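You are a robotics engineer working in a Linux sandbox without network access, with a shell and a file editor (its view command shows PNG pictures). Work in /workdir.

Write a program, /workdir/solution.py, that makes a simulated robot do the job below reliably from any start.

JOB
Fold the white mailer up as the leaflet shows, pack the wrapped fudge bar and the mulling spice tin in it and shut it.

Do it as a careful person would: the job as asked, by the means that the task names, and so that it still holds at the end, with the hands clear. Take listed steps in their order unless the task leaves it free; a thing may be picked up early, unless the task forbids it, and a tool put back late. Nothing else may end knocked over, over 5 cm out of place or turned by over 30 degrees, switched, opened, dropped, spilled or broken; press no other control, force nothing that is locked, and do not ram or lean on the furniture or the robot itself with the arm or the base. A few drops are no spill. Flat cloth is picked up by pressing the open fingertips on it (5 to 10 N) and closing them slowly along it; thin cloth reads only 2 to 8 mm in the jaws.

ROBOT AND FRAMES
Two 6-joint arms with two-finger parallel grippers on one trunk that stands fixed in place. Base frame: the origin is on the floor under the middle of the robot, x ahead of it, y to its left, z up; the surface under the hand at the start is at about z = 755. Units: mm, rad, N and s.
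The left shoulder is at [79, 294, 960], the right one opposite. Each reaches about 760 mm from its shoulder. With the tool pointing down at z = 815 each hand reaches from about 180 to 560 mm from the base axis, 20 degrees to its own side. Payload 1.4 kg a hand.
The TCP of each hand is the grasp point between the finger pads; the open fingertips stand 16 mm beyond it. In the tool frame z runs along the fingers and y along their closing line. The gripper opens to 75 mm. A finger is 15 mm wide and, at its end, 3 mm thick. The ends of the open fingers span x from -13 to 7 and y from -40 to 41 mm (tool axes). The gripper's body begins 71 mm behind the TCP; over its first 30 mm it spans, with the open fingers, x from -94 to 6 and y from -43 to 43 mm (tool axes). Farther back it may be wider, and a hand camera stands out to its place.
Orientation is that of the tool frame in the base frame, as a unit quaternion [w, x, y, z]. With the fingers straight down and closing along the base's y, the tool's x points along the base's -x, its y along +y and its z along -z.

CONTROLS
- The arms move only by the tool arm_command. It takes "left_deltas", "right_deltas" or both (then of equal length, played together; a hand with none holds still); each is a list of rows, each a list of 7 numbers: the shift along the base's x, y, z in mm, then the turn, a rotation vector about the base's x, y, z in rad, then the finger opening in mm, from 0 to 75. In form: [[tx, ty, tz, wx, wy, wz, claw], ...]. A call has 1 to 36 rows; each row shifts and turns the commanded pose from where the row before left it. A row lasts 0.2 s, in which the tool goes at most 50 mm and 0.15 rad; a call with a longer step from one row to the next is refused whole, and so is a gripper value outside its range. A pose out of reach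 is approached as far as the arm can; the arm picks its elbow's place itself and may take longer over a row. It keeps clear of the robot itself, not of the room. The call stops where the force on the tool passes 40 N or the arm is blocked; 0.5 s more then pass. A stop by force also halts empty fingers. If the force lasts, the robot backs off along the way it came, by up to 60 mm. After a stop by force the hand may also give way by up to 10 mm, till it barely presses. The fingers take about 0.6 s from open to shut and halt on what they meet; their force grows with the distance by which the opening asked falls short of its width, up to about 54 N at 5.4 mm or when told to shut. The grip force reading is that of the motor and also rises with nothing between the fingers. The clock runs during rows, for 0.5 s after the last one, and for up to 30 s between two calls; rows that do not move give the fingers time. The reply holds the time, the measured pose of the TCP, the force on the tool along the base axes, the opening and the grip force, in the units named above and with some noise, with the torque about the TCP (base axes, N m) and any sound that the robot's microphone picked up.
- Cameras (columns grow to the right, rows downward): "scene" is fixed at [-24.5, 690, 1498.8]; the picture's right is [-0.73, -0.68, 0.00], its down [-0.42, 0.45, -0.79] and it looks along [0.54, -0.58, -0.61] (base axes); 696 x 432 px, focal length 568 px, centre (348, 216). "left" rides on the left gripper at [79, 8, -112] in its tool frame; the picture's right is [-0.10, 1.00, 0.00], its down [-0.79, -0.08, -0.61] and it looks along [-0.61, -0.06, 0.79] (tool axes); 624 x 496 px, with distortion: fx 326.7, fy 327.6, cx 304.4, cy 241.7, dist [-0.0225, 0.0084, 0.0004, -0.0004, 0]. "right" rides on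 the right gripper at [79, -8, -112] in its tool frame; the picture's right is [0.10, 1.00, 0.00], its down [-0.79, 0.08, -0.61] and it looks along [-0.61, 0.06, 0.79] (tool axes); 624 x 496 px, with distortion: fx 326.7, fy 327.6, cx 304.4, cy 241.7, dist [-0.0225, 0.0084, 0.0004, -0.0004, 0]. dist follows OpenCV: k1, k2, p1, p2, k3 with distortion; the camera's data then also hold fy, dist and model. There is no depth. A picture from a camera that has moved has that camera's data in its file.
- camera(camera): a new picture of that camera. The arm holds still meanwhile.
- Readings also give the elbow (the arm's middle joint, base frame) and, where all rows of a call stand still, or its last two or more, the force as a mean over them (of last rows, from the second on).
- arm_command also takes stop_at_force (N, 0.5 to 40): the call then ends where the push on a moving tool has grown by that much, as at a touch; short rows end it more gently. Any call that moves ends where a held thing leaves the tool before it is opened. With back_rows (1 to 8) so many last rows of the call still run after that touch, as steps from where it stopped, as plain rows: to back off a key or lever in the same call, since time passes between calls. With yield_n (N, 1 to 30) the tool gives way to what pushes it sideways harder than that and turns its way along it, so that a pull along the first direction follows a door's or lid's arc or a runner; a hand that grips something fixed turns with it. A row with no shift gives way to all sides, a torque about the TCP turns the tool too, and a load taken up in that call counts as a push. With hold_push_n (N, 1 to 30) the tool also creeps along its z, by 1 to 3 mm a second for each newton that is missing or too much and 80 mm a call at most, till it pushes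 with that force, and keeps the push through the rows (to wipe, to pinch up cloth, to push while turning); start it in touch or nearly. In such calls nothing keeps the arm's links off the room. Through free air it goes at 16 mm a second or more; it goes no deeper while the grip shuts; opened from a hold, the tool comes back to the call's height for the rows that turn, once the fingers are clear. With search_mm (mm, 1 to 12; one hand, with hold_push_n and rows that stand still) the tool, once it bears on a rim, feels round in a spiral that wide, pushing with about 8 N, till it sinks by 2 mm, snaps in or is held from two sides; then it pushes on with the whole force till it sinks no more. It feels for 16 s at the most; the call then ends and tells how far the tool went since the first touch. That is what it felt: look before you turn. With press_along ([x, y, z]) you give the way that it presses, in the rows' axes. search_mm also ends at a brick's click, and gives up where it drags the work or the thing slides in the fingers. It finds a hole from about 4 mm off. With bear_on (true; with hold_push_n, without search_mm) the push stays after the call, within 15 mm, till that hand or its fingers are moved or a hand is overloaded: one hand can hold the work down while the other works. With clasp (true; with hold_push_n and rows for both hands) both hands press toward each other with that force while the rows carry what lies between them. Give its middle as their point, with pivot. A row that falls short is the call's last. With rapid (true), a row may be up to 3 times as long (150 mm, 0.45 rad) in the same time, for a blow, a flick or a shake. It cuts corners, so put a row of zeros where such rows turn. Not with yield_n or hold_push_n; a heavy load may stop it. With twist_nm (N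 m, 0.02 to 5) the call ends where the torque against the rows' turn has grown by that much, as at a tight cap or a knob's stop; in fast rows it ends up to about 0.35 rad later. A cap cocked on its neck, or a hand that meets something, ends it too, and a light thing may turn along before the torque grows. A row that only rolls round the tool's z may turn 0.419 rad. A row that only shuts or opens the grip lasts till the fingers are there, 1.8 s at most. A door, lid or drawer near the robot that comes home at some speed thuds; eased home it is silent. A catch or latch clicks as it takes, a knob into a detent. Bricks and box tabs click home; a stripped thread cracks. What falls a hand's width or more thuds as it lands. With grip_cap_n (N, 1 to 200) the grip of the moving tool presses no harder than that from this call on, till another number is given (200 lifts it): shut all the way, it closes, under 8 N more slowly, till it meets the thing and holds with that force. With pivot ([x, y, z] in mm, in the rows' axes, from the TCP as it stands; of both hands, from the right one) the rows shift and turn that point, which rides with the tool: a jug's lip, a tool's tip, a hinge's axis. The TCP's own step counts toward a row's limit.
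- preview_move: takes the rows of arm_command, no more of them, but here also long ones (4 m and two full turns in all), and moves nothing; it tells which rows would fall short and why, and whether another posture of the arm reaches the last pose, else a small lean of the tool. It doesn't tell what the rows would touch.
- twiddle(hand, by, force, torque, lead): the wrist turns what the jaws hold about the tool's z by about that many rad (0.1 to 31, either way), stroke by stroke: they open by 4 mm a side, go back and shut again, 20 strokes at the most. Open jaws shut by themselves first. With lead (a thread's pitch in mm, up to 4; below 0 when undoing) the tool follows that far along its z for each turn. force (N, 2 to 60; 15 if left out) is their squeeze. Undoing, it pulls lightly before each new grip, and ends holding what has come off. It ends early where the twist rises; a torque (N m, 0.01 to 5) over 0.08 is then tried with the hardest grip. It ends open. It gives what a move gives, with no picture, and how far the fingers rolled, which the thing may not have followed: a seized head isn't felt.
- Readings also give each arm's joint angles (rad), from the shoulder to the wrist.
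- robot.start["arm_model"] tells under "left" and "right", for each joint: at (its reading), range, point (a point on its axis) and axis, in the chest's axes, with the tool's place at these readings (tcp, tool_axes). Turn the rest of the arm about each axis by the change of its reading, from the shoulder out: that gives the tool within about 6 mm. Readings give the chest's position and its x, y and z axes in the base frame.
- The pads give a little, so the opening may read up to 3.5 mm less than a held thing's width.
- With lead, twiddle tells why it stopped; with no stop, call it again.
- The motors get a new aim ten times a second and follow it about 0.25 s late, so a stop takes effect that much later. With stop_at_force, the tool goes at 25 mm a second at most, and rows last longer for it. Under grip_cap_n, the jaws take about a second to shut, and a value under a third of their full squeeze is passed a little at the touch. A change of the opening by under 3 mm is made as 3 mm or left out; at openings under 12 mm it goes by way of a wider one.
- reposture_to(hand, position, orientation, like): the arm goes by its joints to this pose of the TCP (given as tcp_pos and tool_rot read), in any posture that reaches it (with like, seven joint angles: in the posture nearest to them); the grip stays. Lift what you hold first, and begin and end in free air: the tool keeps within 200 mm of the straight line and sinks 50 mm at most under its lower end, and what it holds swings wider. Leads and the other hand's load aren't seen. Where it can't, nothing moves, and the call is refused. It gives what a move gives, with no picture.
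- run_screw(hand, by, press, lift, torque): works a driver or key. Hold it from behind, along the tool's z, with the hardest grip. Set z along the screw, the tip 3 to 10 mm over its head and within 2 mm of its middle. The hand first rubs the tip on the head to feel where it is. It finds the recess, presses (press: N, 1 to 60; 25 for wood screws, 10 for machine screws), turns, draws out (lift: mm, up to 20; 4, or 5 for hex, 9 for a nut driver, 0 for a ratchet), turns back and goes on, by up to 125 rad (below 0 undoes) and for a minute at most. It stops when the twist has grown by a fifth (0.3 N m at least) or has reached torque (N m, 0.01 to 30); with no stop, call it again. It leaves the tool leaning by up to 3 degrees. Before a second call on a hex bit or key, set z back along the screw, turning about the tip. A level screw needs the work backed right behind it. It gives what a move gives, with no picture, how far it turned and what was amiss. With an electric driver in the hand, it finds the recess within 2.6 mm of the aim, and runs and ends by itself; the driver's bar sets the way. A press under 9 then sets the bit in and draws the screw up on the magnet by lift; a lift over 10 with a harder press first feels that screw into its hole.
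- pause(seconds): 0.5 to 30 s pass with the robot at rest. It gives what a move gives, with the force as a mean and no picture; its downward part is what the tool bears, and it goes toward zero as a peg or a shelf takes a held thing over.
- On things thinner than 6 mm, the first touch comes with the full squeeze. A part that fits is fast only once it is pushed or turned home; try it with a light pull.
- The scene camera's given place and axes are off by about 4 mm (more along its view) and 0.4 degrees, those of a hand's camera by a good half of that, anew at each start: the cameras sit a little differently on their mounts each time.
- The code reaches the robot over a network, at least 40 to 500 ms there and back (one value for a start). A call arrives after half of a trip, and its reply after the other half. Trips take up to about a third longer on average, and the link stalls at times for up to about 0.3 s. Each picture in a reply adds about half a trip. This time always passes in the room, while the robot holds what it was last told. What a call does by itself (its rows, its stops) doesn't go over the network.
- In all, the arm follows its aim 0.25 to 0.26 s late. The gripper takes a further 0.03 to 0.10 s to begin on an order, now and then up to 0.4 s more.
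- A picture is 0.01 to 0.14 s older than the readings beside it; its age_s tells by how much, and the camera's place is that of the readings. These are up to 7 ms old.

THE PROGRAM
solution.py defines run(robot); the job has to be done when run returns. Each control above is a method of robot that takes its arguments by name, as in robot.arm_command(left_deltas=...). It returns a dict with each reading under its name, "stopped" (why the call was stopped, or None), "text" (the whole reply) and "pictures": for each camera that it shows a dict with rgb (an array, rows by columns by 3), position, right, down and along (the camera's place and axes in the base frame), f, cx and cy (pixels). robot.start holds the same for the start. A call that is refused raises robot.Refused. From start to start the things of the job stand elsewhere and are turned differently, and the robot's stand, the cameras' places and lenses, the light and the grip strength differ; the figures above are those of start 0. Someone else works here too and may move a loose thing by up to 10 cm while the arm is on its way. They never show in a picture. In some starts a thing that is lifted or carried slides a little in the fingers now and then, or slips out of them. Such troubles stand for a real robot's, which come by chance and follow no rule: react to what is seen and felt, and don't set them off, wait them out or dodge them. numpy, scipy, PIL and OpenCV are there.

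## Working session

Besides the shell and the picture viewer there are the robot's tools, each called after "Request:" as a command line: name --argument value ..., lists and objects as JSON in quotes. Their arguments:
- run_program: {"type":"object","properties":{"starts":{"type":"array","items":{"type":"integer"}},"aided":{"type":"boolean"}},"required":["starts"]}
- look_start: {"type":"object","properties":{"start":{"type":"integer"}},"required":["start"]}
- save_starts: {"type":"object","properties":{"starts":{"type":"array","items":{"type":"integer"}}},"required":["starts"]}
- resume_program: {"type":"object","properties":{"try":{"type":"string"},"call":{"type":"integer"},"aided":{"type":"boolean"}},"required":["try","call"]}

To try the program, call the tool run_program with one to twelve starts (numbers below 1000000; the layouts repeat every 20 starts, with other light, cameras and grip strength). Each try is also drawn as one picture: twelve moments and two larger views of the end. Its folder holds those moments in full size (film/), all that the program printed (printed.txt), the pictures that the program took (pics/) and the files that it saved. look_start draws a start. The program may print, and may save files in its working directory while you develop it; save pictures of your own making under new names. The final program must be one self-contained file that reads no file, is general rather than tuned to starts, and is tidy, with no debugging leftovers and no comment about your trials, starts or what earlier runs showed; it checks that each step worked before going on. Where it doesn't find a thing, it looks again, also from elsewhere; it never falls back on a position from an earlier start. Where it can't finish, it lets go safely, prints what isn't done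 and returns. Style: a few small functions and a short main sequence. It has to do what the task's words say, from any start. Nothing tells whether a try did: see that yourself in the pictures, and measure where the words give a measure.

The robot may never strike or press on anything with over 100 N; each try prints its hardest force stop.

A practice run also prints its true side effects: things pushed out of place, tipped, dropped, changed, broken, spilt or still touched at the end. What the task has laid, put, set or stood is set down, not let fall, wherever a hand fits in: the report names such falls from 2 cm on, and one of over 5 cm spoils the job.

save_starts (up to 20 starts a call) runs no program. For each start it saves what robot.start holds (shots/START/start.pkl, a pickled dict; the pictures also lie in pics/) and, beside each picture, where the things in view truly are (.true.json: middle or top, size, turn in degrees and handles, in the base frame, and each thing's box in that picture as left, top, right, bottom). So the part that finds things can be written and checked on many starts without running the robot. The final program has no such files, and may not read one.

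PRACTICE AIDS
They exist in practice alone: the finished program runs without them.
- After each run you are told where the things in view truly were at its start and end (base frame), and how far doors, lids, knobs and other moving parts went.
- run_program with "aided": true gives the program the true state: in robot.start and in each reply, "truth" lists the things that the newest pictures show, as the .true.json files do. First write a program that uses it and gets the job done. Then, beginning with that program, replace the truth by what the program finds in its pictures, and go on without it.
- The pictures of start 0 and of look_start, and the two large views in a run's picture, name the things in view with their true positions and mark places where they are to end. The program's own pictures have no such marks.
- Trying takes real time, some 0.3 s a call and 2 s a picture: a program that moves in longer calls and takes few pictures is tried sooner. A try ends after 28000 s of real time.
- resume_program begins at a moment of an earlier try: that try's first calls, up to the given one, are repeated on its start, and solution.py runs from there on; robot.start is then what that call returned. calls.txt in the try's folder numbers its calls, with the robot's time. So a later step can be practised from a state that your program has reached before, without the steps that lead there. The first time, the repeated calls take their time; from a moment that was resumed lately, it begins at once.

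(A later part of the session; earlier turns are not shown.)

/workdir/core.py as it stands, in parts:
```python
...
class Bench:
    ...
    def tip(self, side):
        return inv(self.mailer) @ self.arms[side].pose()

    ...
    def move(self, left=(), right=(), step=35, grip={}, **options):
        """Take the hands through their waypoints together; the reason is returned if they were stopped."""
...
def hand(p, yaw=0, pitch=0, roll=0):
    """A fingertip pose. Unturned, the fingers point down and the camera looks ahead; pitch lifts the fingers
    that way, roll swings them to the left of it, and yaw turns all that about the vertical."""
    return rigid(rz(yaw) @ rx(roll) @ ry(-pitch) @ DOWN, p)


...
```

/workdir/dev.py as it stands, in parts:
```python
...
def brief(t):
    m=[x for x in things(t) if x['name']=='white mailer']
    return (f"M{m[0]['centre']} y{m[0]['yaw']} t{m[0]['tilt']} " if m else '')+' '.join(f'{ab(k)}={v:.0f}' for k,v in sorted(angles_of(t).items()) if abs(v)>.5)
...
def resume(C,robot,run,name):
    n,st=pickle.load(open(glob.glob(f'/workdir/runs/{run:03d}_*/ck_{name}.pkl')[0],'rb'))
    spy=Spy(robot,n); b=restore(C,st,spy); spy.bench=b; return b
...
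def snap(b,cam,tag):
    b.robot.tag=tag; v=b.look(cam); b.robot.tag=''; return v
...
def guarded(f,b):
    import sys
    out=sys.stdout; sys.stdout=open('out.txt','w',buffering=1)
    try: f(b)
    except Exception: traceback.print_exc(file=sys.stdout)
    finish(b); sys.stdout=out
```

View /workdir/tmp/a.png

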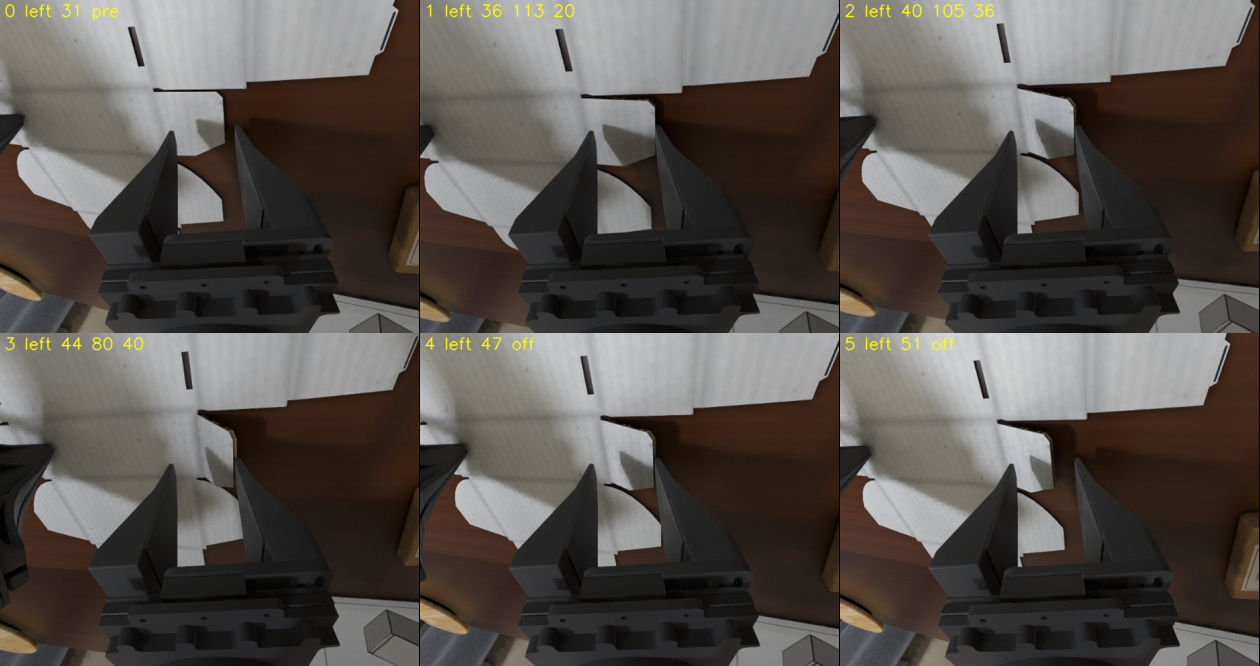

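```bash
cd /workdir && ls && cat core.py
```

```text
__pycache__
core.py
dev.py
exp_common.py
last.sh
pics
runs
sheet.py
shots
solution.py
start0
tmp
vis.py
import cv2
import numpy as np
from scipy.ndimage import map_coordinates
from scipy.optimize import least_squares
from scipy.spatial.transform import Rotation

SIDES = {'left': 1, 'right': -1}
TABLE = 755.0
CARD = 3.0


# ---------------------------------------------------------------- geometry

def vec(*a):
    return np.array(a, float)


def unit(v):
    return v / np.linalg.norm(v, axis=-1, keepdims=True)


def turn(v):
    return cv2.Rodrigues(np.asarray(v, float))[0]


def turn_of(R):
    return Rotation.from_matrix(R).as_rotvec()


def rx(deg):
    return turn([np.radians(deg), 0, 0])


def ry(deg):
    return turn([0, np.radians(deg), 0])


def rz(deg):
    return turn([0, 0, np.radians(deg)])


def rigid(R=np.eye(3), p=(0, 0, 0)):
    T = np.eye(4)
    T[:3, :3], T[:3, 3] = R, p
    return T


def apply(T, P):
    return np.asarray(P, float) @ T[:3, :3].T + T[:3, 3]


def inv(T):
    return rigid(T[:3, :3].T, -T[:3, :3].T @ T[:3, 3])


def blend(A, B, f):
    R = turn(f * turn_of(B[:3, :3] @ A[:3, :3].T)) @ A[:3, :3]
    return rigid(R, A[:3, 3] + f * (B[:3, 3] - A[:3, 3]))


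DOWN = np.diag([-1.0, 1.0, -1.0])


# ---------------------------------------------------------------- the robot

JOINTS = [0, 1, 3, 4, 5, 6]
MOUNT = {'left': rigid(turn(np.radians([-28.45, -31.35, 91.77])), (79.5, 7.9, -112.2)),
         'right': rigid(turn(np.radians([-30.58, -27.70, 81.11])), (79.3, -7.6, -111.5))}
TIP = vec(6, 0, 15)
FINGER_EDGE = vec((8.3, 15.2, -35.8), (8.1, 6.3, -13.9), (8.0, 1.4, 15.0), (8.5, 0, 15.3), (-4.9, 0, 12.3),
                  (-26.3, 0, -12))
FINGER_PARTS = [vec((8.5, 0, 15.3), (8, 1.4, 15), (-5, 0, 12.3), (8, 6.3, -14), (8, 0, -14), (-28, 0, -14),
                    (-28, 5, -14)),
                vec((8, 6.3, -14), (8, 0, -14), (-28, 0, -14), (8, 26, -64), (8, 0, -64), (-75, 0, -64),
                    (-75, 26, -64))]
HAND_BODY = vec(*[(x, y, z) for x in (-94, 10) for y in (-48, 48) for z in (-60, -125)])


class Arm:
    """One arm: its kinematics, the errors of its readings and the pose it was last told."""

    def __init__(self, side, start):
        model = start['arm_model'][side]
        chest = vec(*start['chest position'])
        self.side, self.sign = side, SIDES[side]
        self.home = np.array(model['at'])[JOINTS]
        self.limits = np.array(model['range'])[JOINTS]
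        self.points = np.array(model['point'])[JOINTS] + chest
        self.axes = unit(np.array(model['axis'])[JOINTS])
        self.rest = rigid(Rotation.from_matrix(np.array(model['tool_axes']).T).as_matrix(), model['tcp'] + chest)
        self.offsets = np.zeros(6)
        self.mount = MOUNT[side].copy()
        self.shift = np.zeros(3)
        self.read(start)
        self.told, self.grip, self.trim = self.reading, self.width, np.zeros(3)
        self.aim = self.pose()

    def read(self, reply):
        w, *xyz = reply[self.side + '_tool_rot']
        self.reading = rigid(Rotation.from_quat([*xyz, w]).as_matrix(), reply[self.side + '_tcp_pos'])
        self.q = np.array(reply[self.side + '_joint angles'])[JOINTS]
        self.width = reply[self.side + '_width']
        self.force = np.array(reply.get(self.side + '_mean force', reply[self.side + '_wrist_force']))

    def chain(self, q):
        T, points, axes = np.eye(4), [], []
        for point, axis, angle in zip(self.points, self.axes, q - self.home):
            points.append(apply(T, point))
            axes.append(T[:3, :3] @ axis)
            R = turn(axis * angle)
            T = T @ rigid(R, point - R @ point)
        return T @ self.rest, np.array(points), np.array(axes)

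    def solve(self, goal, q):
        """Joint angles for a tool pose, and by how much they miss it."""
        weight = vec(1, 1, 1, 200, 200, 200)
        for _ in range(40):
            T, points, axes = self.chain(q)
            miss = weight * np.r_[goal[:3, 3] - T[:3, 3], turn_of(goal[:3, :3] @ T[:3, :3].T)]
            if np.abs(miss).max() < 0.03:
                break
            J = weight[:, None] * np.vstack([np.cross(axes, T[:3, 3] - points).T, axes.T])
            step = np.linalg.solve(J.T @ J + 30 * np.eye(6), J.T @ miss)
            q = np.clip(q + step * min(1, 0.3 / np.abs(step).max()), *self.limits.T)
        return q, np.linalg.norm(miss)

    def true(self, reading, q):
        """Where the tool really is at a read pose."""
        return rigid(p=self.shift) @ self.chain(q + self.offsets)[0] @ inv(self.chain(q)[0]) @ reading

    def pose(self):
        """The true pose of the fingertips."""
        return self.true(self.reading, self.q) @ rigid(p=TIP)

    def reading_for(self, pose, q):
        """The read pose that puts the fingertips at a true pose, its joint angles and its miss."""
        goal = rigid(p=-self.shift) @ pose @ rigid(p=-TIP)
        q = self.solve_free(goal, q + self.offsets) - self.offsets
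        safe = np.clip(q, self.limits[:, 0] + 0.02, self.limits[:, 1] - 0.02)
        return self.chain(safe)[0], safe, np.abs(q - safe).max()

    def solve_free(self, goal, q):
        limits, self.limits = self.limits, self.limits + [-0.3, 0.3]
        q, miss = self.solve(goal, q)
        self.limits = limits
        if miss > 1:
            raise Stuck(f'the {self.side} hand cannot reach {goal[:3, 3].round()}')
        return q


class Stuck(Exception):
    pass


# ---------------------------------------------------------------- pictures

class View:
    """One picture with its lens and the pose of its camera."""

    def __init__(self, picture):
        self.rgb = picture['rgb']
        axes = np.column_stack([picture['right'], picture['down'], picture['along']])
        self.given = rigid(Rotation.from_matrix(axes).as_matrix(), picture['position'])
        self.pose = self.given
        self.focal = vec(picture['f'], picture.get('fy', picture['f']))
        self.centre = vec(picture['cx'], picture['cy'])
        self.dist = np.array(picture.get('dist', np.zeros(5)), float)
        self.white = cv2.GaussianBlur(self.rgb.min(-1).astype('f4'), (0, 0), 0.7)
        self.hidden = np.zeros(self.white.shape, 'u1')

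    def project(self, P, pose=None):
        Q = apply(inv(self.pose if pose is None else pose), P)
        xy = Q[..., :2] / np.maximum(Q[..., 2:], 5)
        r = np.minimum((xy ** 2).sum(-1, keepdims=True), 2)
        return self.centre + self.focal * xy * (1 + r * (self.dist[0] + r * self.dist[1]))

    def hide(self, P, margin=5):
        if apply(inv(self.pose), P)[:, 2].max() > 5:
            hull = cv2.convexHull(np.clip(self.project(P), -5000, 5000).astype('i4'))
            cv2.fillConvexPoly(self.hidden, hull, 1)
            cv2.polylines(self.hidden, [hull], True, 1, 2 * margin)

    def find_edges(self, P, outward, along, reach, pose=None, image=None):
        """For points on model edges: the nearest bright-to-dark step, its normal and its strength."""
        uv = self.project(P, pose)
        t = unit(self.project(P + 0.1 * along, pose) - uv + 1e-9)
        n = np.stack([t[:, 1], -t[:, 0]], 1)
        n *= np.sign(np.sum(n * (self.project(P + 0.1 * outward, pose) - uv), 1))[:, None]
        s = np.arange(-reach - 1, reach + 1.1, 0.5)
        at = (uv[:, None] + n[:, None] * s[:, None]).T[::-1].transpose(0, 2, 1)
        line = map_coordinates(self.white if image is None else image, at, order=1, mode='nearest')
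        free = map_coordinates(self.hidden, at, order=0, cval=1) == 0
        drop, s = (line[:, :-2] - line[:, 2:]) * free[:, 1:-1], s[1:-1]
        k = np.clip(np.argmax(drop * (1 - 0.5 * np.abs(s) / (reach + 1)), 1), 1, len(s) - 2)
        a, b, c = (drop[np.arange(len(P)), k + d] for d in (-1, 0, 1))
        found = s[k] + 0.5 * np.clip(0.5 * (a - c) / np.minimum(a - 2 * b + c, -1e-6), -1, 1)
        return uv + n * found[:, None], n, b * free[:, len(s) // 2 + 1]


def along_lines(points, spacing):
    """Points at even spacing on a polyline, with its direction there."""
    P, T = [], []
    for a, b in zip(points[:-1], points[1:]):
        n = max(1, int(np.linalg.norm(b - a) / spacing))
        P += [a + f * (b - a) for f in (np.arange(n) + 0.5) / n]
        T += [unit(b - a)] * n
    return np.array(P), np.array(T)


def hand_parts(tool, width):
    fingers = [part * (1, s, 1) + (0, s * width / 2, 0) for s in (1, -1) for part in FINGER_PARTS]
    return [apply(tool, part) for part in fingers + [HAND_BODY]]


def fit_mount(view, arm):
    """The shift of a hand's camera on its mount, from the outline of the open fingers."""
    lines = [along_lines(FINGER_EDGE * (1, s, 1) + (0, s * arm.width / 2, 0), 1.5) for s in (1, -1)]
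    P = np.vstack([p for p, _ in lines])
    T = np.vstack([lines[0][1], -lines[1][1]])
    base = MOUNT[arm.side]
    outward = np.cross(T, P - base[:3, 3])
    dark = -cv2.GaussianBlur(view.rgb.max(-1).astype('f4'), (0, 0), 0.6)
    x = np.zeros(3)
    for reach in (14, 8, 4, 2.5):
        uv, n, strength = view.find_edges(P, -unit(outward), T, reach, rigid(p=x) @ base, dark)
        good = strength > 6

        def misses(x):
            return np.r_[np.sum((view.project(P, rigid(p=x) @ base) - uv) * n, 1)[good], x * 0.05]
        x = least_squares(misses, x, loss='cauchy', f_scale=reach / 5).x
    return x, good.mean(), np.median(np.abs(misses(x)))


# ---------------------------------------------------------------- the mailer

def mirrored(half):
    return half + [(x, -y) for x, y in half[::-1]]


def mailer_panels():
    """name: (parent, point on the crease, axis of the fold, outline of the free edges), flat on the table."""
    ear = [(57.3, 87), (57.3, 133), (60.5, 137), (98, 137), (113, 112), (114, 87)]
    wing = [(118, 79), (121, 92), (127, 101), (137, 111), (150, 122), (162, 131), (196, 131), (215, 79)]
    front = [(-54, 86.5), (-116, 86.5), (-116, 10.5), (-108.5, 7.5), (-105.5, 0.1)]
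    flap = [(220, 74), (257, 74), (265, 72.5), (271, 68), (275.5, 62), (277, 54)]
    panels = {'base': (None, (0, 0), (1, 0, 0), mirrored([(-54, 88), (54, 88)])),
              'front': ('base', (-54, 0), (0, 1, 0), mirrored(front)),
              'back': ('base', (54, 0), (0, -1, 0), mirrored([(54, 86.5), (115, 86.5)])),
              'lid': ('back', (115, 0), (0, -1, 0), mirrored([(115, 78), (220, 78)])),
              'flap': ('lid', (220, 0), (0, -1, 0), mirrored(flap))}
    for side, s in SIDES.items():
        for name, parent, crease, outline in (
                ('front ear', 'front', 85.3, [(-x, y) for x, y in ear]),
                ('back ear', 'back', 85.3, ear),
                ('wing', 'lid', 77.3, wing),
                ('outer', 'base', 88.3, [(56, 88), (56, 150), (-56, 150), (-56, 88)]),
                ('top', side + ' outer', 149.4, [(52, 150), (52, 156), (-52, 156), (-52, 150)]),
                ('inner', side + ' top', 155.6, [(52, 156), (49.5, 218), (-49.5, 218), (-52, 156)])):
            panels[f'{side} {name}'] = (parent, (0, s * crease), (s, 0, 0), [(x, s * y) for x, y in outline])
    return panels


PANELS = mailer_panels()
SLOTS = [[(x, y), (x, y + 4.5), (x + 22.3, y + 4.5), (x + 22.3, y)] for x in (17.8, -40.1) for y in (80.5, -85)]


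def cut_edges():
    """Points on the cut edges of the flat blank: their panel, place, direction and outward normal."""
    owner, P, T, N = [], [], [], []
    outlines = [(name, panel[3], 1) for name, panel in PANELS.items() if name not in ('base', 'back', 'lid')]
    for name, outline, sense in outlines + [('base', slot + slot[:1], -1) for slot in SLOTS]:
        points = np.c_[outline, np.zeros(len(outline))]
        p, t = along_lines(points, 3)
        n = np.cross(t, (0, 0, 1)) * sense * np.sign(cv2.contourArea(np.float32(outline), True))
        free = np.ones(len(p), bool)
        for other, panel in PANELS.items():
            if other != name and (panel[0] == name or other == PANELS[name][0]) and sense > 0:
                free &= ~inside(panel[3], p + 2 * n)
        owner += [name] * free.sum()
        P, T, N = P + list(p[free]), T + list(t[free]), N + list(n[free])
    return np.array(owner), np.array(P), np.array(T), np.array(N)


def inside(outline, P):
    a = np.array(outline, float)
    b = np.roll(a, -1, 0)
    x, y = P[..., :1], P[..., 1:2]
    crossing = ((a[:, 1] > y) != (b[:, 1] > y)) & (
        x < a[:, 0] + (y - a[:, 1]) * (b[:, 0] - a[:, 0]) / (b[:, 1] - a[:, 1] + 1e-12))
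    return crossing.sum(-1) % 2 == 1


EDGE_OWNER, EDGE_POINTS, EDGE_ALONG, EDGE_OUT = cut_edges()
EDGE_PANEL = np.array([list(PANELS).index(name) for name in EDGE_OWNER])


def panel_poses(angles):
    """Each panel's map from the flat blank to the mailer's frame; angles in degrees."""
    poses = {None: np.eye(4)}
    for name, (parent, crease, axis, _) in PANELS.items():
        R, pivot = turn(np.radians(angles.get(name, 0)) * vec(*axis)), vec(*crease, CARD / 2)
        poses[name] = poses[parent] @ rigid(R, pivot - R @ pivot)
    del poses[None]
    return poses


def seen_edges(eye, angles):
    """Indices and flat places of the edge points that an eye sees, on the faces turned to it."""
    poses = panel_poses(angles)
    stack = np.array(list(poses.values()))[EDGE_PANEL]
    height = np.array([apply(inv(T), eye)[2] for T in poses.values()])[EDGE_PANEL]
    flat = EDGE_POINTS + np.outer(height > CARD / 2, (0, 0, CARD))
    P = np.einsum('nij,nj->ni', stack[:, :3, :3], flat) + stack[:, :3, 3]
    seen = np.abs(height) > 0.08 * np.linalg.norm(P - eye, axis=1)
    for name, T in poses.items():
        a, b = apply(inv(T), eye) - (0, 0, CARD / 2), apply(inv(T), P) - (0, 0, CARD / 2)
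        f = a[2] / (a[2] - b[:, 2] + 1e-9)
        seen &= ~((f > 0) & (f < 0.99) & (EDGE_OWNER != name) & inside(PANELS[name][3], a + f[:, None] * (b - a)))
    return np.flatnonzero(seen), flat[seen]


def edge_points(index, flat, angles, directions=False):
    stack = np.array(list(panel_poses(angles).values()))[EDGE_PANEL[index]]
    P, N, T = (np.einsum('nij,nj->ni', stack[:, :3, :3], v) for v in (flat, EDGE_OUT[index], EDGE_ALONG[index]))
    return (P + stack[:, :3, 3], N, T) if directions else P + stack[:, :3, 3]


def fit_mailer(view, camera, angles, sigma, free={}, reaches=(16, 10, 6, 3, 2)):
    """Fit the camera's pose in the mailer's frame, and the free creases, to the edges in a picture.

    sigma holds how far the camera may shift (mm) and turn (degrees) along and about the mailer's axes."""
    names = list(free)
    spread = np.r_[sigma, [free[name] for name in names]]
    pivot = apply(camera, (0, 0, 140))

    def state(x):
        R = turn(np.radians(x[3:6]))
        return rigid(R, pivot + x[:3] - R @ pivot) @ camera, {**angles, **{
            name: angles.get(name, 0) + d for name, d in zip(names, x[6:])}}

    x = np.zeros(len(spread))
    for reach in reaches:
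        pose, now = state(x)
        index, flat = seen_edges(pose[:3, 3], now)
        P, N, T = edge_points(index, flat, now, True)
        uv, n, strength = view.find_edges(P, N, T, reach, pose)
        good = (strength > 10) & (apply(inv(pose), P)[:, 2] > 25)

        def misses(x):
            pose, now = state(x)
            return np.sum((view.project(edge_points(index[good], flat[good], now), pose) - uv[good]) * n[good], 1)
        for _ in range(3):
            r = misses(x)
            J = np.column_stack([(misses(x + d) - r) / 0.01 for d in 0.01 * np.eye(len(x))])
            weight = 0.3 / (1 + (r / max(0.6, reach / 5)) ** 2)
            H = J.T @ (weight[:, None] * J) + np.diag(spread ** -2.0)
            x = x - np.linalg.solve(H, J.T @ (weight * r) + x / spread ** 2)
    close = np.abs(misses(x)) < 1.2
    return *state(x), close.sum(), np.sqrt(np.diag(np.linalg.inv(H)))


# ---------------------------------------------------------------- moving and looking

class Bench:
    """Both arms and the mailer. Poses given to it are those of the fingertips, in the mailer's frame."""

    def __init__(self, robot):
        self.robot = robot
        self.arms = {side: Arm(side, robot.start) for side in SIDES}
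        self.mailer = rigid()
        self.angles = {}

    def tip(self, side):
        return inv(self.mailer) @ self.arms[side].pose()

    def aim(self, side):
        return inv(self.mailer) @ self.arms[side].aim

    def move(self, left=(), right=(), step=35, grip={}, **options):
        """Take the hands through their waypoints together; the reason is returned if they were stopped."""
        paths = {side: [self.mailer @ T for T in path] for side, path in (('left', left), ('right', right))
                 if len(path) or side in grip}
        rows = {side: [] for side in paths}
        joints = {side: self.arms[side].q for side in paths}
        told = {side: self.arms[side].told for side in paths}
        aims = {side: self.arms[side].aim for side in paths}
        for k in range(max(1, *map(len, paths.values()))):
            goals = {side: path[k] if k < len(path) else aims[side] for side, path in paths.items()}
            n = max(row_count(aims[side], goals[side], step) for side in paths)
            for side in paths:
                arm = self.arms[side]
                for f in np.arange(1, n + 1) / n:
                    goal = rigid(p=arm.trim) @ blend(aims[side], goals[side], f)
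                    new, joints[side], _ = arm.reading_for(goal, joints[side])
                    shift, spin = new[:3, 3] - told[side][:3, 3], turn_of(new[:3, :3] @ told[side][:3, :3].T)
                    rows[side].append([*shift.tolist(), *spin.tolist(), float(grip.get(side, arm.grip))])
                    told[side] = new
            aims = goals
        for side in paths:
            arm = self.arms[side]
            arm.aim, arm.told, arm.grip = aims[side], told[side], grip.get(side, arm.grip)
        return self.send(rows, **options)

    def send(self, rows, **options):
        count = max(map(len, rows.values()))
        for first in range(0, count, 36):
            reply = self.robot.arm_command(**{side + '_deltas': part[first:first + 36]
                                              for side, part in rows.items()}, **options)
            for arm in self.arms.values():
                arm.read(reply)
            if reply['stopped'] or 'out of reach' in reply['text']:
                for side in rows:
                    arm = self.arms[side]
                    arm.told, arm.aim, arm.trim = arm.reading, arm.pose(), np.zeros(3)
                return reply['stopped'] or 'out of reach'

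    def settle(self, *sides, within=0.8, axes=(1, 1, 1)):
        """Make up for the joints' friction until the tips are where they were sent."""
        for _ in range(4):
            misses = {side: (self.arms[side].aim[:3, 3] - self.arms[side].pose()[:3, 3]) * axes for side in sides}
            off = [side for side in sides if np.linalg.norm(misses[side]) > within]
            if not off:
                break
            for side in off:
                self.arms[side].trim = np.clip(self.arms[side].trim + misses[side], -12, 12)
            self.move(**{side: [self.aim(side)] for side in off})

    def look(self, side):
        view = View(self.robot.camera(camera=side)['pictures'][side])
        if side in SIDES:
            arm = self.arms[side]
            view.reading = view.given @ inv(MOUNT[side])
            view.q = arm.solve_free(view.reading, arm.q)
            view.pose = arm.true(view.reading, view.q) @ arm.mount
            for part in hand_parts(view.pose @ inv(arm.mount), arm.width):
                view.hide(part)
        for other, arm in self.arms.items():
            if other != side:
                for part in hand_parts(arm.pose() @ rigid(p=-TIP), arm.width):
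                    view.hide(part, 8)
        return view


def row_count(A, B, step):
    spin = np.linalg.norm(turn_of(B[:3, :3] @ A[:3, :3].T))
    return int(max(1, np.ceil(np.linalg.norm(B[:3, 3] - A[:3, 3]) / step - 1e-6), np.ceil(spin / 0.12)))


def hand(p, yaw=0, pitch=0, roll=0):
    """A fingertip pose. Unturned, the fingers point down and the camera looks ahead; pitch lifts the fingers
    that way, roll swings them to the left of it, and yaw turns all that about the vertical."""
    return rigid(rz(yaw) @ rx(roll) @ ry(-pitch) @ DOWN, p)


def calibrate(bench, sightings):
    """Fit the joints' offsets and the mailer's place to camera poses seen against the flat blank."""
    arms, start = bench.arms, bench.mailer

    def misses(x):
        bench.mailer = rigid(p=(*x[12:14], 0)) @ start @ rigid(rz(x[14]))
        arms['left'].offsets, arms['right'].offsets = np.radians(x[:12]).reshape(2, 6)
        out = [x[:12] / 3, x[12:15] / 30]
        for side, view, camera in sightings:
            arm = arms[side]
            model = arm.true(view.reading, view.q) @ rigid(p=TIP)
            seen = bench.mailer @ camera @ inv(arm.mount) @ rigid(p=TIP)
            out += [seen[:3, 3] - model[:3, 3], np.degrees(turn_of(seen[:3, :3] @ model[:3, :3].T)) / 0.35]
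        return np.concatenate(out)
    result = least_squares(misses, np.zeros(15), loss='soft_l1', f_scale=1.5, diff_step=None)
    return misses(result.x)[15:].reshape(-1, 6)
```

```bash
cd /workdir && cat dev.py exp_common.py solution.py last.sh sheet.py; ls runs tries 2>/dev/null
```

```text
"""Development helpers (not part of the final program)."""
import pickle, os, glob, copy, traceback
import numpy as np
np.set_printoptions(precision=1,suppress=True,linewidth=200)
SHORT={'front wall':'front','back wall':'back','tuck flap':'flap','lid':'lid'}
for s in('left','right'):
    SHORT.update({f'{s} front ear':f'{s} front ear',f'{s} back ear':f'{s} back ear',f'{s} lid wing':f'{s} wing',f'{s} outer wall':f'{s} outer',f'{s} wall top':f'{s} top',f'{s} inner wall':f'{s} inner'})
def things(t): return t['things'] if isinstance(t,dict) else (t or [])
def angles_of(t): return {SHORT[x['name'][13:]]:x['now'] for x in things(t) if x['name'][13:] in SHORT}
def ab(n): return ''.join(w[0] for w in n.split()).upper() if ' ' in n else n
def brief(t):
    m=[x for x in things(t) if x['name']=='white mailer']
    return (f"M{m[0]['centre']} y{m[0]['yaw']} t{m[0]['tilt']} " if m else '')+' '.join(f'{ab(k)}={v:.0f}' for k,v in sorted(angles_of(t).items()) if abs(v)>.5)
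class Spy:
    """Wraps the robot: counts calls, keeps pictures and truth."""
    def __init__(s,robot,n=0): s._r=robot; s.start=robot.start; s.Refused=robot.Refused; s.n=n; s.log=[]; s.last=robot.start; s.tag=''; s.truth=robot.start.get('truth'); s.bench=None
    def __getattr__(s,name):
        def f(**kw):
            r=getattr(s._r,name)(**kw); s.n+=1
            if r.get('truth'): s.truth=r['truth']
            if name=='camera':
                b=s.bench
                s.log.append(dict(tag=f'{s.n} {s.tag}',cam=kw['camera'],pic=r['pictures'][kw['camera']],truth=r.get('truth'),state=None if b is None else state(b)))
            else:
                s.last=r
                if r.get('stopped'): print('  STOP',s.n,r['stopped'])
                for l in r['text'].split('\n'):
                    if name!='preview_move' and any(w in l.lower() for w in('sound','click','short','thud','reach')): print('  TEXT',s.n,l[:40],l[-130:] if len(l)>40 else '')
            return r
        return f
def state(b): return copy.deepcopy({k:(v if k!='arms' else {h:a.__dict__ for h,a in v.items()}) for k,v in b.__dict__.items() if k!='robot'})
def restore(C,st,robot=None):
    b=C.Bench.__new__(C.Bench); b.__dict__.update(copy.deepcopy(st)); b.robot=robot; arms={}
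    for h,d in b.arms.items():
        a=C.Arm.__new__(C.Arm); a.__dict__.update(d); arms[h]=a
    b.arms=arms; return b
def mark(b,name):
    pickle.dump((b.robot.n,state(b)),open(f'ck_{name}.pkl','wb')); print('MARK',name,'call',b.robot.n,'t',b.robot.last['time_s'])
def resume(C,robot,run,name):
    n,st=pickle.load(open(glob.glob(f'/workdir/runs/{run:03d}_*/ck_{name}.pkl')[0],'rb'))
    spy=Spy(robot,n); b=restore(C,st,spy); spy.bench=b; return b
def fresh(C,robot):
    spy=Spy(robot); b=C.Bench(spy); spy.bench=b; return b
def finish(b): pickle.dump(b.robot.log,open('log.pkl','wb'))
def snap(b,cam,tag):
    b.robot.tag=tag; v=b.look(cam); b.robot.tag=''; return v
def say(b,tag,*sides):
    print(b.robot.n,tag,*[f"{h[0]} tip{b.tip(h)[:3,3]} aim{b.aim(h)[:3,3]} F{b.arms[h].force} w{b.arms[h].width:.0f}" for h in sides],'|',brief(b.robot.truth))
def guarded(f,b):
    import sys
    out=sys.stdout; sys.stdout=open('out.txt','w',buffering=1)
    try: f(b)
    except Exception: traceback.print_exc(file=sys.stdout)
    finish(b); sys.stdout=out
import sys; sys.path.insert(0,'/workdir')
import core as C
from core import *
from dev import *
def calib(b):
    t=[x for x in things(b.robot.start['truth']) if x['name']=='white mailer'][0]
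    b.mailer=rigid(p=(*t['centre'][:2],TABLE)); S=[]
    home={h:b.aim(h) for h in SIDES}
    for h,s in SIDES.items():
        a=b.arms[h]
        for k,T in enumerate([hand((-50,s*20,95),-s*10),hand((0,s*110,70),-s*80,15),hand((40,s*60,50),-s*20,10,-s*25),hand((-20,s*130,60),-s*40,30)]):
            b.move(**{h:[T]}); b.move(**{h:[T]})
            v=snap(b,h,'cal')
            if k==0:
                v.hidden,hid=v.hidden*0,v.hidden
                x,*q=fit_mount(v,a); print('mount',x,q); a.mount=rigid(p=x)@MOUNT[h]; v.hidden=hid
            cam,_,n,sd=fit_mailer(v,inv(b.mailer)@v.pose,{},[15,15,15,4,4,4],reaches=(40,30,20,12,6,3,2)); S.append((h,v,cam)); print(h,k,n,sd)
        b.move(**{h:[hand((-20,s*250,130),-s*30)]})
    print(calibrate(b,S)); print(b.mailer[:3,3],np.degrees(turn_of(b.mailer[:3,:3])),[np.degrees(a.offsets) for a in b.arms.values()])
    for a in b.arms.values(): a.aim=a.true(a.told,a.q)@rigid(p=TIP)
def seen_tip(b,h,tag='',free={}):
    v=snap(b,h,tag); cam,ang,n,sd=fit_mailer(v,inv(b.mailer)@v.pose,b.angles,[4,4,3,1,1,1],free)
    return cam@inv(b.arms[h].mount)@rigid(p=TIP),n,sd
import sys; sys.path.insert(0,'/workdir')
from exp_common import *
def main(b):
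    b.move(right=[hand((60,-60,60),60,25)],left=[hand((50,180,80))],grip={'right':0,'left':40})
    b.move(right=[hand((76,-60,15),60,25)]); b.move(right=[hand((76,-60,-26),60,25)],step=8); say(b,'hold','right')
    w=40
    def L(y,z,x=74,roll=-14): return hand((x,y,z),0,0,roll)@rigid(p=(0,-w/2,0))
    def f(tag): print(tag,(b.tip('left')@rigid(p=(0,w/2,0)))[:3,3],b.arms['left'].force,brief(b.robot.truth))
    b.move(left=[L(146,30),L(146,12)]); snap(b,'left','pre')
    b.move(left=[L(145,-3),L(114,-1)],step=5); f('push')
    for y,z in ((114,8),(114,14),(113,20),(112,26),(110,32),(105,36),(100,38),(90,40),(80,40)):
        b.move(left=[L(y,z)],step=3); f(f'{y} {z}')
        if z in(20,36) or y==80: snap(b,'left',f'{y} {z}')
    b.move(left=[L(110,36)],step=10); f('off'); b.move(left=[L(130,26)],step=10); f('off'); snap(b,'left','off')
    b.robot.pause(seconds=5); f('5s')
    b.move(left=[L(150,20)],step=10); f('off'); b.robot.pause(seconds=20); f('20s'); snap(b,'left','off'); mark(b,'ear')
def run(robot): guarded(main,resume(C,robot,4,'cal'))
#!/bin/bash
d=$(ls -d /workdir/runs/* | tail -1); echo $d; date +%T; cut -c1-${W:-230} $d/out.txt
n=$(basename $d | cut -c1-3); [ -f $d/log.pkl ] && python3 /workdir/sheet.py $((10#$n)) "${1:-all}" ${2:-4} ${3:-400}
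import sys,pickle,cv2,numpy as np,glob
def sheet(ims,cols=4,w=480,out='tmp/a.png'):
    ts=[]
    for tag,im in ims:
        h=int(w*496/624); t=np.zeros((h,w,3),np.uint8); f=min(w/im.shape[1],h/im.shape[0])
        r=cv2.resize(im,None,fx=f,fy=f,interpolation=cv2.INTER_AREA if f<1 else cv2.INTER_CUBIC)[:h,:w]; t[:r.shape[0],:r.shape[1]]=r
        cv2.putText(t,tag,(4,16),0,.55,(0,255,255),1,cv2.LINE_AA); ts.append(t)
    while len(ts)%cols: ts.append(ts[0]*0)
    cv2.imwrite(out,np.vstack([np.hstack(ts[i:i+cols]) for i in range(0,len(ts),cols)]))
def load(n): return pickle.load(open(glob.glob(f'/workdir/runs/{int(n):03d}_*/log.pkl')[0],'rb'))
if __name__=='__main__':
    log=load(sys.argv[1]); idx=eval(sys.argv[2]) if len(sys.argv)>2 and sys.argv[2]!='all' else range(len(log))
    sheet([(f"{i} {log[i]['cam']} {log[i]['tag']}",log[i]['pic']['rgb'][...,::-1].copy()) for i in idx],*map(int,sys.argv[3:]))
runs:
002_start1
003_start1
004_start1
005_start1
006_start1
007_start1
008_start1
009_start1
010_start1
```

View /workdir/start0/pics/000_scene.png

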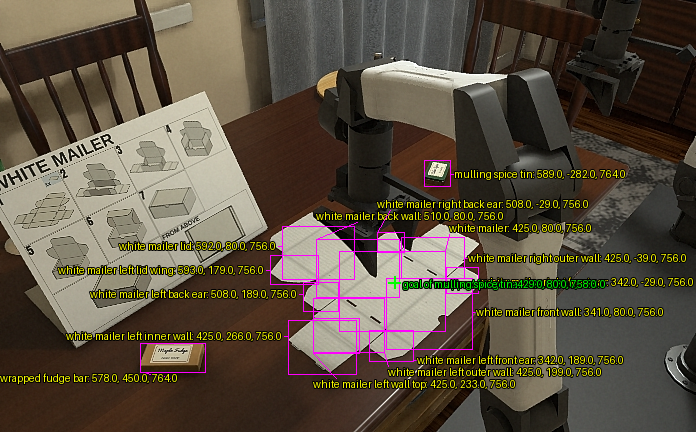

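```bash
cd /workdir && ls runs/010_start1 runs/010_start1/film pics tmp shots/1 shots/1/pics; cat runs/010_start1/out.txt; cat shots/1/pics/*scene*.true.json | head -150
```

```text
pics:

runs/010_start1:
calls.txt
ck_ear.pkl
film
film.png
log.pkl
out.txt
pics
printed.txt
solution.py

runs/010_start1/film:
00_35s.png
01_40s.png
02_40s.png
03_47s.png
04_53s.png
05_53s.png
06_58s.png
07_58s.png
08_69s.png
09_91s.png
10_91s.png
11_92s.png

shots/1:
pics
start.pkl

shots/1/pics:
000_left.json
000_left.png
000_left.true.json
000_right.json
000_right.png
000_right.true.json
000_scene.json
000_scene.png
000_scene.true.json

tmp:
a.png
b.png
geo.py
m0.png
m1.png
mont.py
mosaic.png
poses3.pkl
rect.py
t.py
t2.py
29 hold r tip[ 80.1 -55.8   4.2] aim[ 76. -60. -26.] F[-4.2 -3.8 12.5] w0 | M[328.0, 82.0, 757.0] y-90.0 t0 
push [ 76.5 135.8   3. ] [-1.   5.3  3.8] M[328.0, 83.0, 757.0] y-90.0 t0 
114 8 [ 76.4 135.9   4.2] [-0.6  5.  -2.6] M[328.0, 83.0, 757.0] y-90.0 t0 LBE=1
114 14 [ 76.3 136.    6.1] [ 1.1  4.1 -1.5] M[328.0, 83.0, 757.0] y-90.0 t0 LBE=2
113 20 [ 76.3 135.5  10.9] [ 0.9  4.6 -0.8] M[328.0, 83.0, 757.0] y-90.0 t0 LBE=8
112 26 [ 76.4 134.3  17.3] [ 1.7  4.6 -2. ] M[328.0, 83.0, 757.0] y-90.0 t0 LBE=15
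110 32 [ 76.5 132.4  23.9] [ 1.9  3.8 -1.4] M[328.0, 82.0, 757.0] y-90.0 t0 LBE=23
105 36 [ 76.7 129.3  29.4] [ 0.7  4.5 -0.1] M[328.0, 82.0, 757.0] y-90.0 t0 LBE=30
100 38 [ 76.9 126.6  32.7] [0.9 5.1 1.1] M[328.0, 82.0, 757.0] y-90.0 t0 LBE=35
90 40 [ 76.9 121.1  39. ] [3.  5.5 3.3] M[328.0, 82.0, 757.0] y-90.0 t0 LBE=45
80 40 [ 77.  114.5  44. ] [1.3 7.  6.4] M[328.0, 82.0, 757.0] y-90.0 t0 LBE=54
off [ 77.1 125.2  36.2] [0.1 2.1 2.2] M[328.0, 82.0, 757.0] y-90.0 t0 LBE=41
off [ 77.2 132.6  29.2] [-1.1  0.   0.8] M[328.0, 82.0, 757.0] y-90.0 t0 LBE=32
5s [ 77.2 132.6  29.2] [-1.1  0.   0.8] M[328.0, 83.0, 757.0] y-90.0 t0 LBE=26
off [ 78.  149.7  24.2] [-0.7 -0.3  1.3] M[328.0, 83.0, 757.0] y-90.0 t0 LBE=26
20s [ 78.  149.7  24.2] [-0.7 -0.3  1.3] M[329.0, 83.0, 757.0] y-90.0 t0 LBE=26
MARK ear call 51 t 91.3
{"time_s": 0.0, "things": [{"name": "white mailer", "centre": [325.0, 80.0, 756.0], "size": [176.0, 108.0, 3.0], "yaw": -90.0, "tilt": 0, "foot_top_z": [755.0, 758.0], "box": [252, 254, 351, 347]}, {"name": "wrapped fudge bar", "centre": [493.0, 380.0, 764.0], "size": [92.0, 46.0, 18.0], "yaw": 13.0, "tilt": 0, "foot_top_z": [755.0, 773.0], "box": [265, 149, 307, 185]}, {"name": "white mailer inside", "top": [329.0, 80.0, 758.0], "size": [132.0, 81.0], "yaw": -90.0}, {"name": "mulling spice tin", "centre": [490.0, -304.0, 764.0], "size": [81.0, 49.0, 18.0], "yaw": -168.0, "tilt": 0, "foot_top_z": [755.0, 773.0], "box": [499, 373, 530, 390]}, {"name": "white mailer left inner wall", "centre": [325.0, 266.0, 756.0], "handles": [[325.0, 288.0, 756.0]], "moves": "turns", "axis": [1.0, 0.0, 0.0], "pivot": [325.0, 236.0, 756.0], "now": 0.0, "shut_open": [90.0, 0.0], "box": [222, 216, 278, 257]}, {"name": "white mailer left wall top", "centre": [325.0, 233.0, 756.0], "moves":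 "turns", "axis": [1.0, 0.0, 0.0], "pivot": [325.0, 229.0, 756.0], "now": 0.0, "shut_open": [90.0, 0.0], "box": [235, 233, 280, 259]}, {"name": "white mailer right inner wall", "centre": [325.0, -106.0, 756.0], "handles": [[325.0, -128.0, 756.0]], "moves": "turns", "axis": [-1.0, 0.0, 0.0], "pivot": [325.0, -76.0, 756.0], "now": 0.0, "shut_open": [90.0, 0.0], "box": [327, 341, 393, 381]}, {"name": "white mailer left front ear", "centre": [242.0, 189.0, 756.0], "handles": [[246.0, 207.0, 756.0]], "moves": "turns", "axis": [1.0, 0.0, 0.0], "pivot": [240.0, 165.0, 756.0], "now": -0.0, "shut_open": [90.0, 0.0], "box": [220, 267, 251, 297]}, {"name": "white mailer left outer wall", "centre": [325.0, 199.0, 756.0], "moves": "turns", "axis": [1.0, 0.0, 0.0], "pivot": [325.0, 168.0, 756.0], "now": -0.0, "shut_open": [90.0, 0.0], "box": [235, 234, 298, 281]}, {"name": "white mailer right wall top", "centre": [325.0, -73.0, 756.0], "moves": "turns", "axis": [-1.0, 0.0, 0.0], "pivot": [325.0, -69.0, 756.0], "now": 0.0, "shut_open": [90.0, 0.0], "box": [325, 338, 373, 373]}, {"name": "white mailer left back ear", "centre": [408.0, 189.0, 756.0], "handles": [[404.0, 207.0, 756.0]], "moves": "turns", "axis": [1.0, 0.0, 0.0], "pivot": [410.0, 165.0, 756.0], "now": 0.0, "shut_open": [90.0, 0.0], "box": [288, 229, 322, 253]}, {"name": "white mailer right outer wall", "centre": [325.0, -39.0, 756.0], "moves": "turns", "axis": [-1.0, 0.0, 0.0], "pivot": [325.0, -8.0, 756.0], "now": -0.0, "shut_open": [90.0, 0.0], "box": [304, 314, 373, 373]}]}
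```

```bash
cd /workdir && cat > solution.py <<'E'
import sys; sys.path.insert(0,'/workdir')
from exp_common import *
def main(b):
    def f(tag): print(tag,b.tip('left')[:3,3],b.arms['left'].force,brief(b.robot.truth))
    def P(a,r=38,roll=None,gap=4):
        t=np.radians(a); y=85.3+r*np.cos(t)+gap*np.sin(t); z=1.5+r*np.sin(t)-gap*np.cos(t)
        return hand((76,y,z),0,0,np.clip(a-90,-25,0) if roll is None else roll)
    b.move(left=[hand((76,155,12),0,0,-25)],grip={'left':0})
    b.move(left=[P(20)]+[P(a) for a in range(30,71,10)],step=6); f('70')
    b.move(left=[P(a) for a in range(60,19,-10)],step=10); f('off')
    for top in (90,110,130,150):
        b.move(left=[P(a) for a in range(top-50,top+1,10)],step=8); f(f'{top}'); 
        if top in(110,150): snap(b,'left',f'{top}')
        b.move(left=[P(a) for a in range(top-10,top-61,-10)],step=10); f('off')
    b.robot.pause(seconds=10); f('10s'); snap(b,'left','off'); snap(b,'scene','off')
def run(robot): guarded(main,resume(C,robot,10,'ear'))
E
```

```text
(no output)
```

Request:
resume_program --try "010_start1" --call 51 --aided true

```text
start 1: the program ran to its end; ended at 130 s after 16 calls; force stops 0; side effects: gift box back is still touched; gift box left back ear is still touched; picture: runs/011_start1/film.png
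truly, at the start (base frame, mm): white mailer middle [325.0, 80.0, 756.0], turned -90.0 degrees; wrapped fudge bar middle [493.0, 380.0, 764.0], turned 13.0 degrees; white mailer inside top [329.0, 80.0, 758.0], turned -90.0 degrees; mulling spice tin middle [490.0, -304.0, 764.0], turned -168.0 degrees; white mailer left inner wall middle [325.0, 266.0, 756.0], turned to 0.0 degrees (shut 90.0, open 0.0); white mailer left wall top middle [325.0, 233.0, 756.0], turned to 0.0 degrees (shut 90.0, open 0.0); white mailer right inner wall middle [325.0, -106.0, 756.0], turned to 0.0 degrees (shut 90.0, open 0.0); white mailer left front ear middle [242.0, 189.0, 756.0], turned to -0.0 degrees (shut 90.0, open 0.0); white mailer left outer wall middle [325.0, 199.0, 756.0], turned to -0.0 degrees (shut 90.0, open 0.0); white mailer right wall top middle [325.0, -73.0, 756.0], turned to 0.0 degrees (shut 90.0, open 0.0); white mailer left back ear middle [408.0, 189.0, 756.0], turned to 0.0 degrees (shut 90.0, open 0.0); white mailer right outer wall middle [325.0, -39.0, 756.0], turned to -0.0 degrees (shut 90.0, open 0.0)
truly, at the end (base frame, mm): white mailer middle [330.0, 84.0, 757.0], turned -90.0 degrees; wrapped fudge bar middle [493.0, 380.0, 764.0], turned 13.0 degrees; white mailer inside top [334.0, 84.0, 758.0], turned -90.0 degrees; mulling spice tin middle [490.0, -304.0, 764.0], turned -168.0 degrees; white mailer left back ear middle [412.0, 165.0, 780.0], turned to 99.0 degrees (shut 90.0, open 0.0); white mailer right back ear middle [413.0, -24.0, 757.0], turned to 0.1 degrees (shut 90.0, open 0.0); white mailer back wall middle [414.0, 84.0, 756.0], turned to 0.0 degrees (shut 90.0, open 0.0); white mailer left outer wall middle [329.0, 203.0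, 757.0], turned to -0.0 degrees (shut 90.0, open 0.0); white mailer right outer wall middle [330.0, -35.0, 757.0], turned to 0.0 degrees (shut 90.0, open 0.0); white mailer right lid wing middle [498.0, -15.0, 757.0], turned to 0.1 degrees (shut 90.0, open 0.0); white mailer left lid wing middle [497.0, 184.0, 757.0], turned to 0.2 degrees (shut 90.0, open 0.0); white mailer lid middle [497.0, 85.0, 756.0], turned to 0.0 degrees (shut 90.0, open 0.0); white mailer left wall top middle [329.0, 237.0, 757.0], turned to -0.0 degrees (shut 90.0, open 0.0); white mailer right wall top middle [330.0, -69.0, 757.0], turned to -0.0 degrees (shut 90.0, open 0.0); white mailer left inner wall middle [329.0, 270.0, 757.0], turned to -0.0 degrees (shut 90.0, open 0.0); white mailer right inner wall middle [331.0, -102.0, 757.0], turned to -0.0 degrees (shut 90.0, open 0.0)
truly, parts that move: white mailer left inner wall turns from 90 (shut) to 0 (open) degrees: 0 at the start, 0 to 0 on the way, -0 at the end; white mailer left wall top turns from 90 (shut) to 0 (open) degrees: 0 at the start, 0 to 0 on the way, -0 at the end; white mailer right inner wall turns from 90 (shut) to 0 (open) degrees: 0 at the start, 0 to 0 on the way, -0 at the end; white mailer left front ear turns from 90 (shut) to 0 (open) degrees: -0 at the start, -0 to -0 on the way, -0 at the end; white mailer left outer wall turns from 90 (shut) to 0 (open) degrees: -0 at the start, -0 to -0 on the way, -0 at the end; white mailer right wall top turns from 90 (shut) to 0 (open) degrees: 0 at the start, 0 to 0 on the way, -0 at the end; white mailer left back ear turns from 90 (shut) to 0 (open) degrees: 0 at the start, 0 to 145.6 on the way, 99 at the end; white mailer right outer wall turns from 90 (shut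) to 0 (open) degrees: -0 at the start, -0 to -0 on the way, 0 at the end
```

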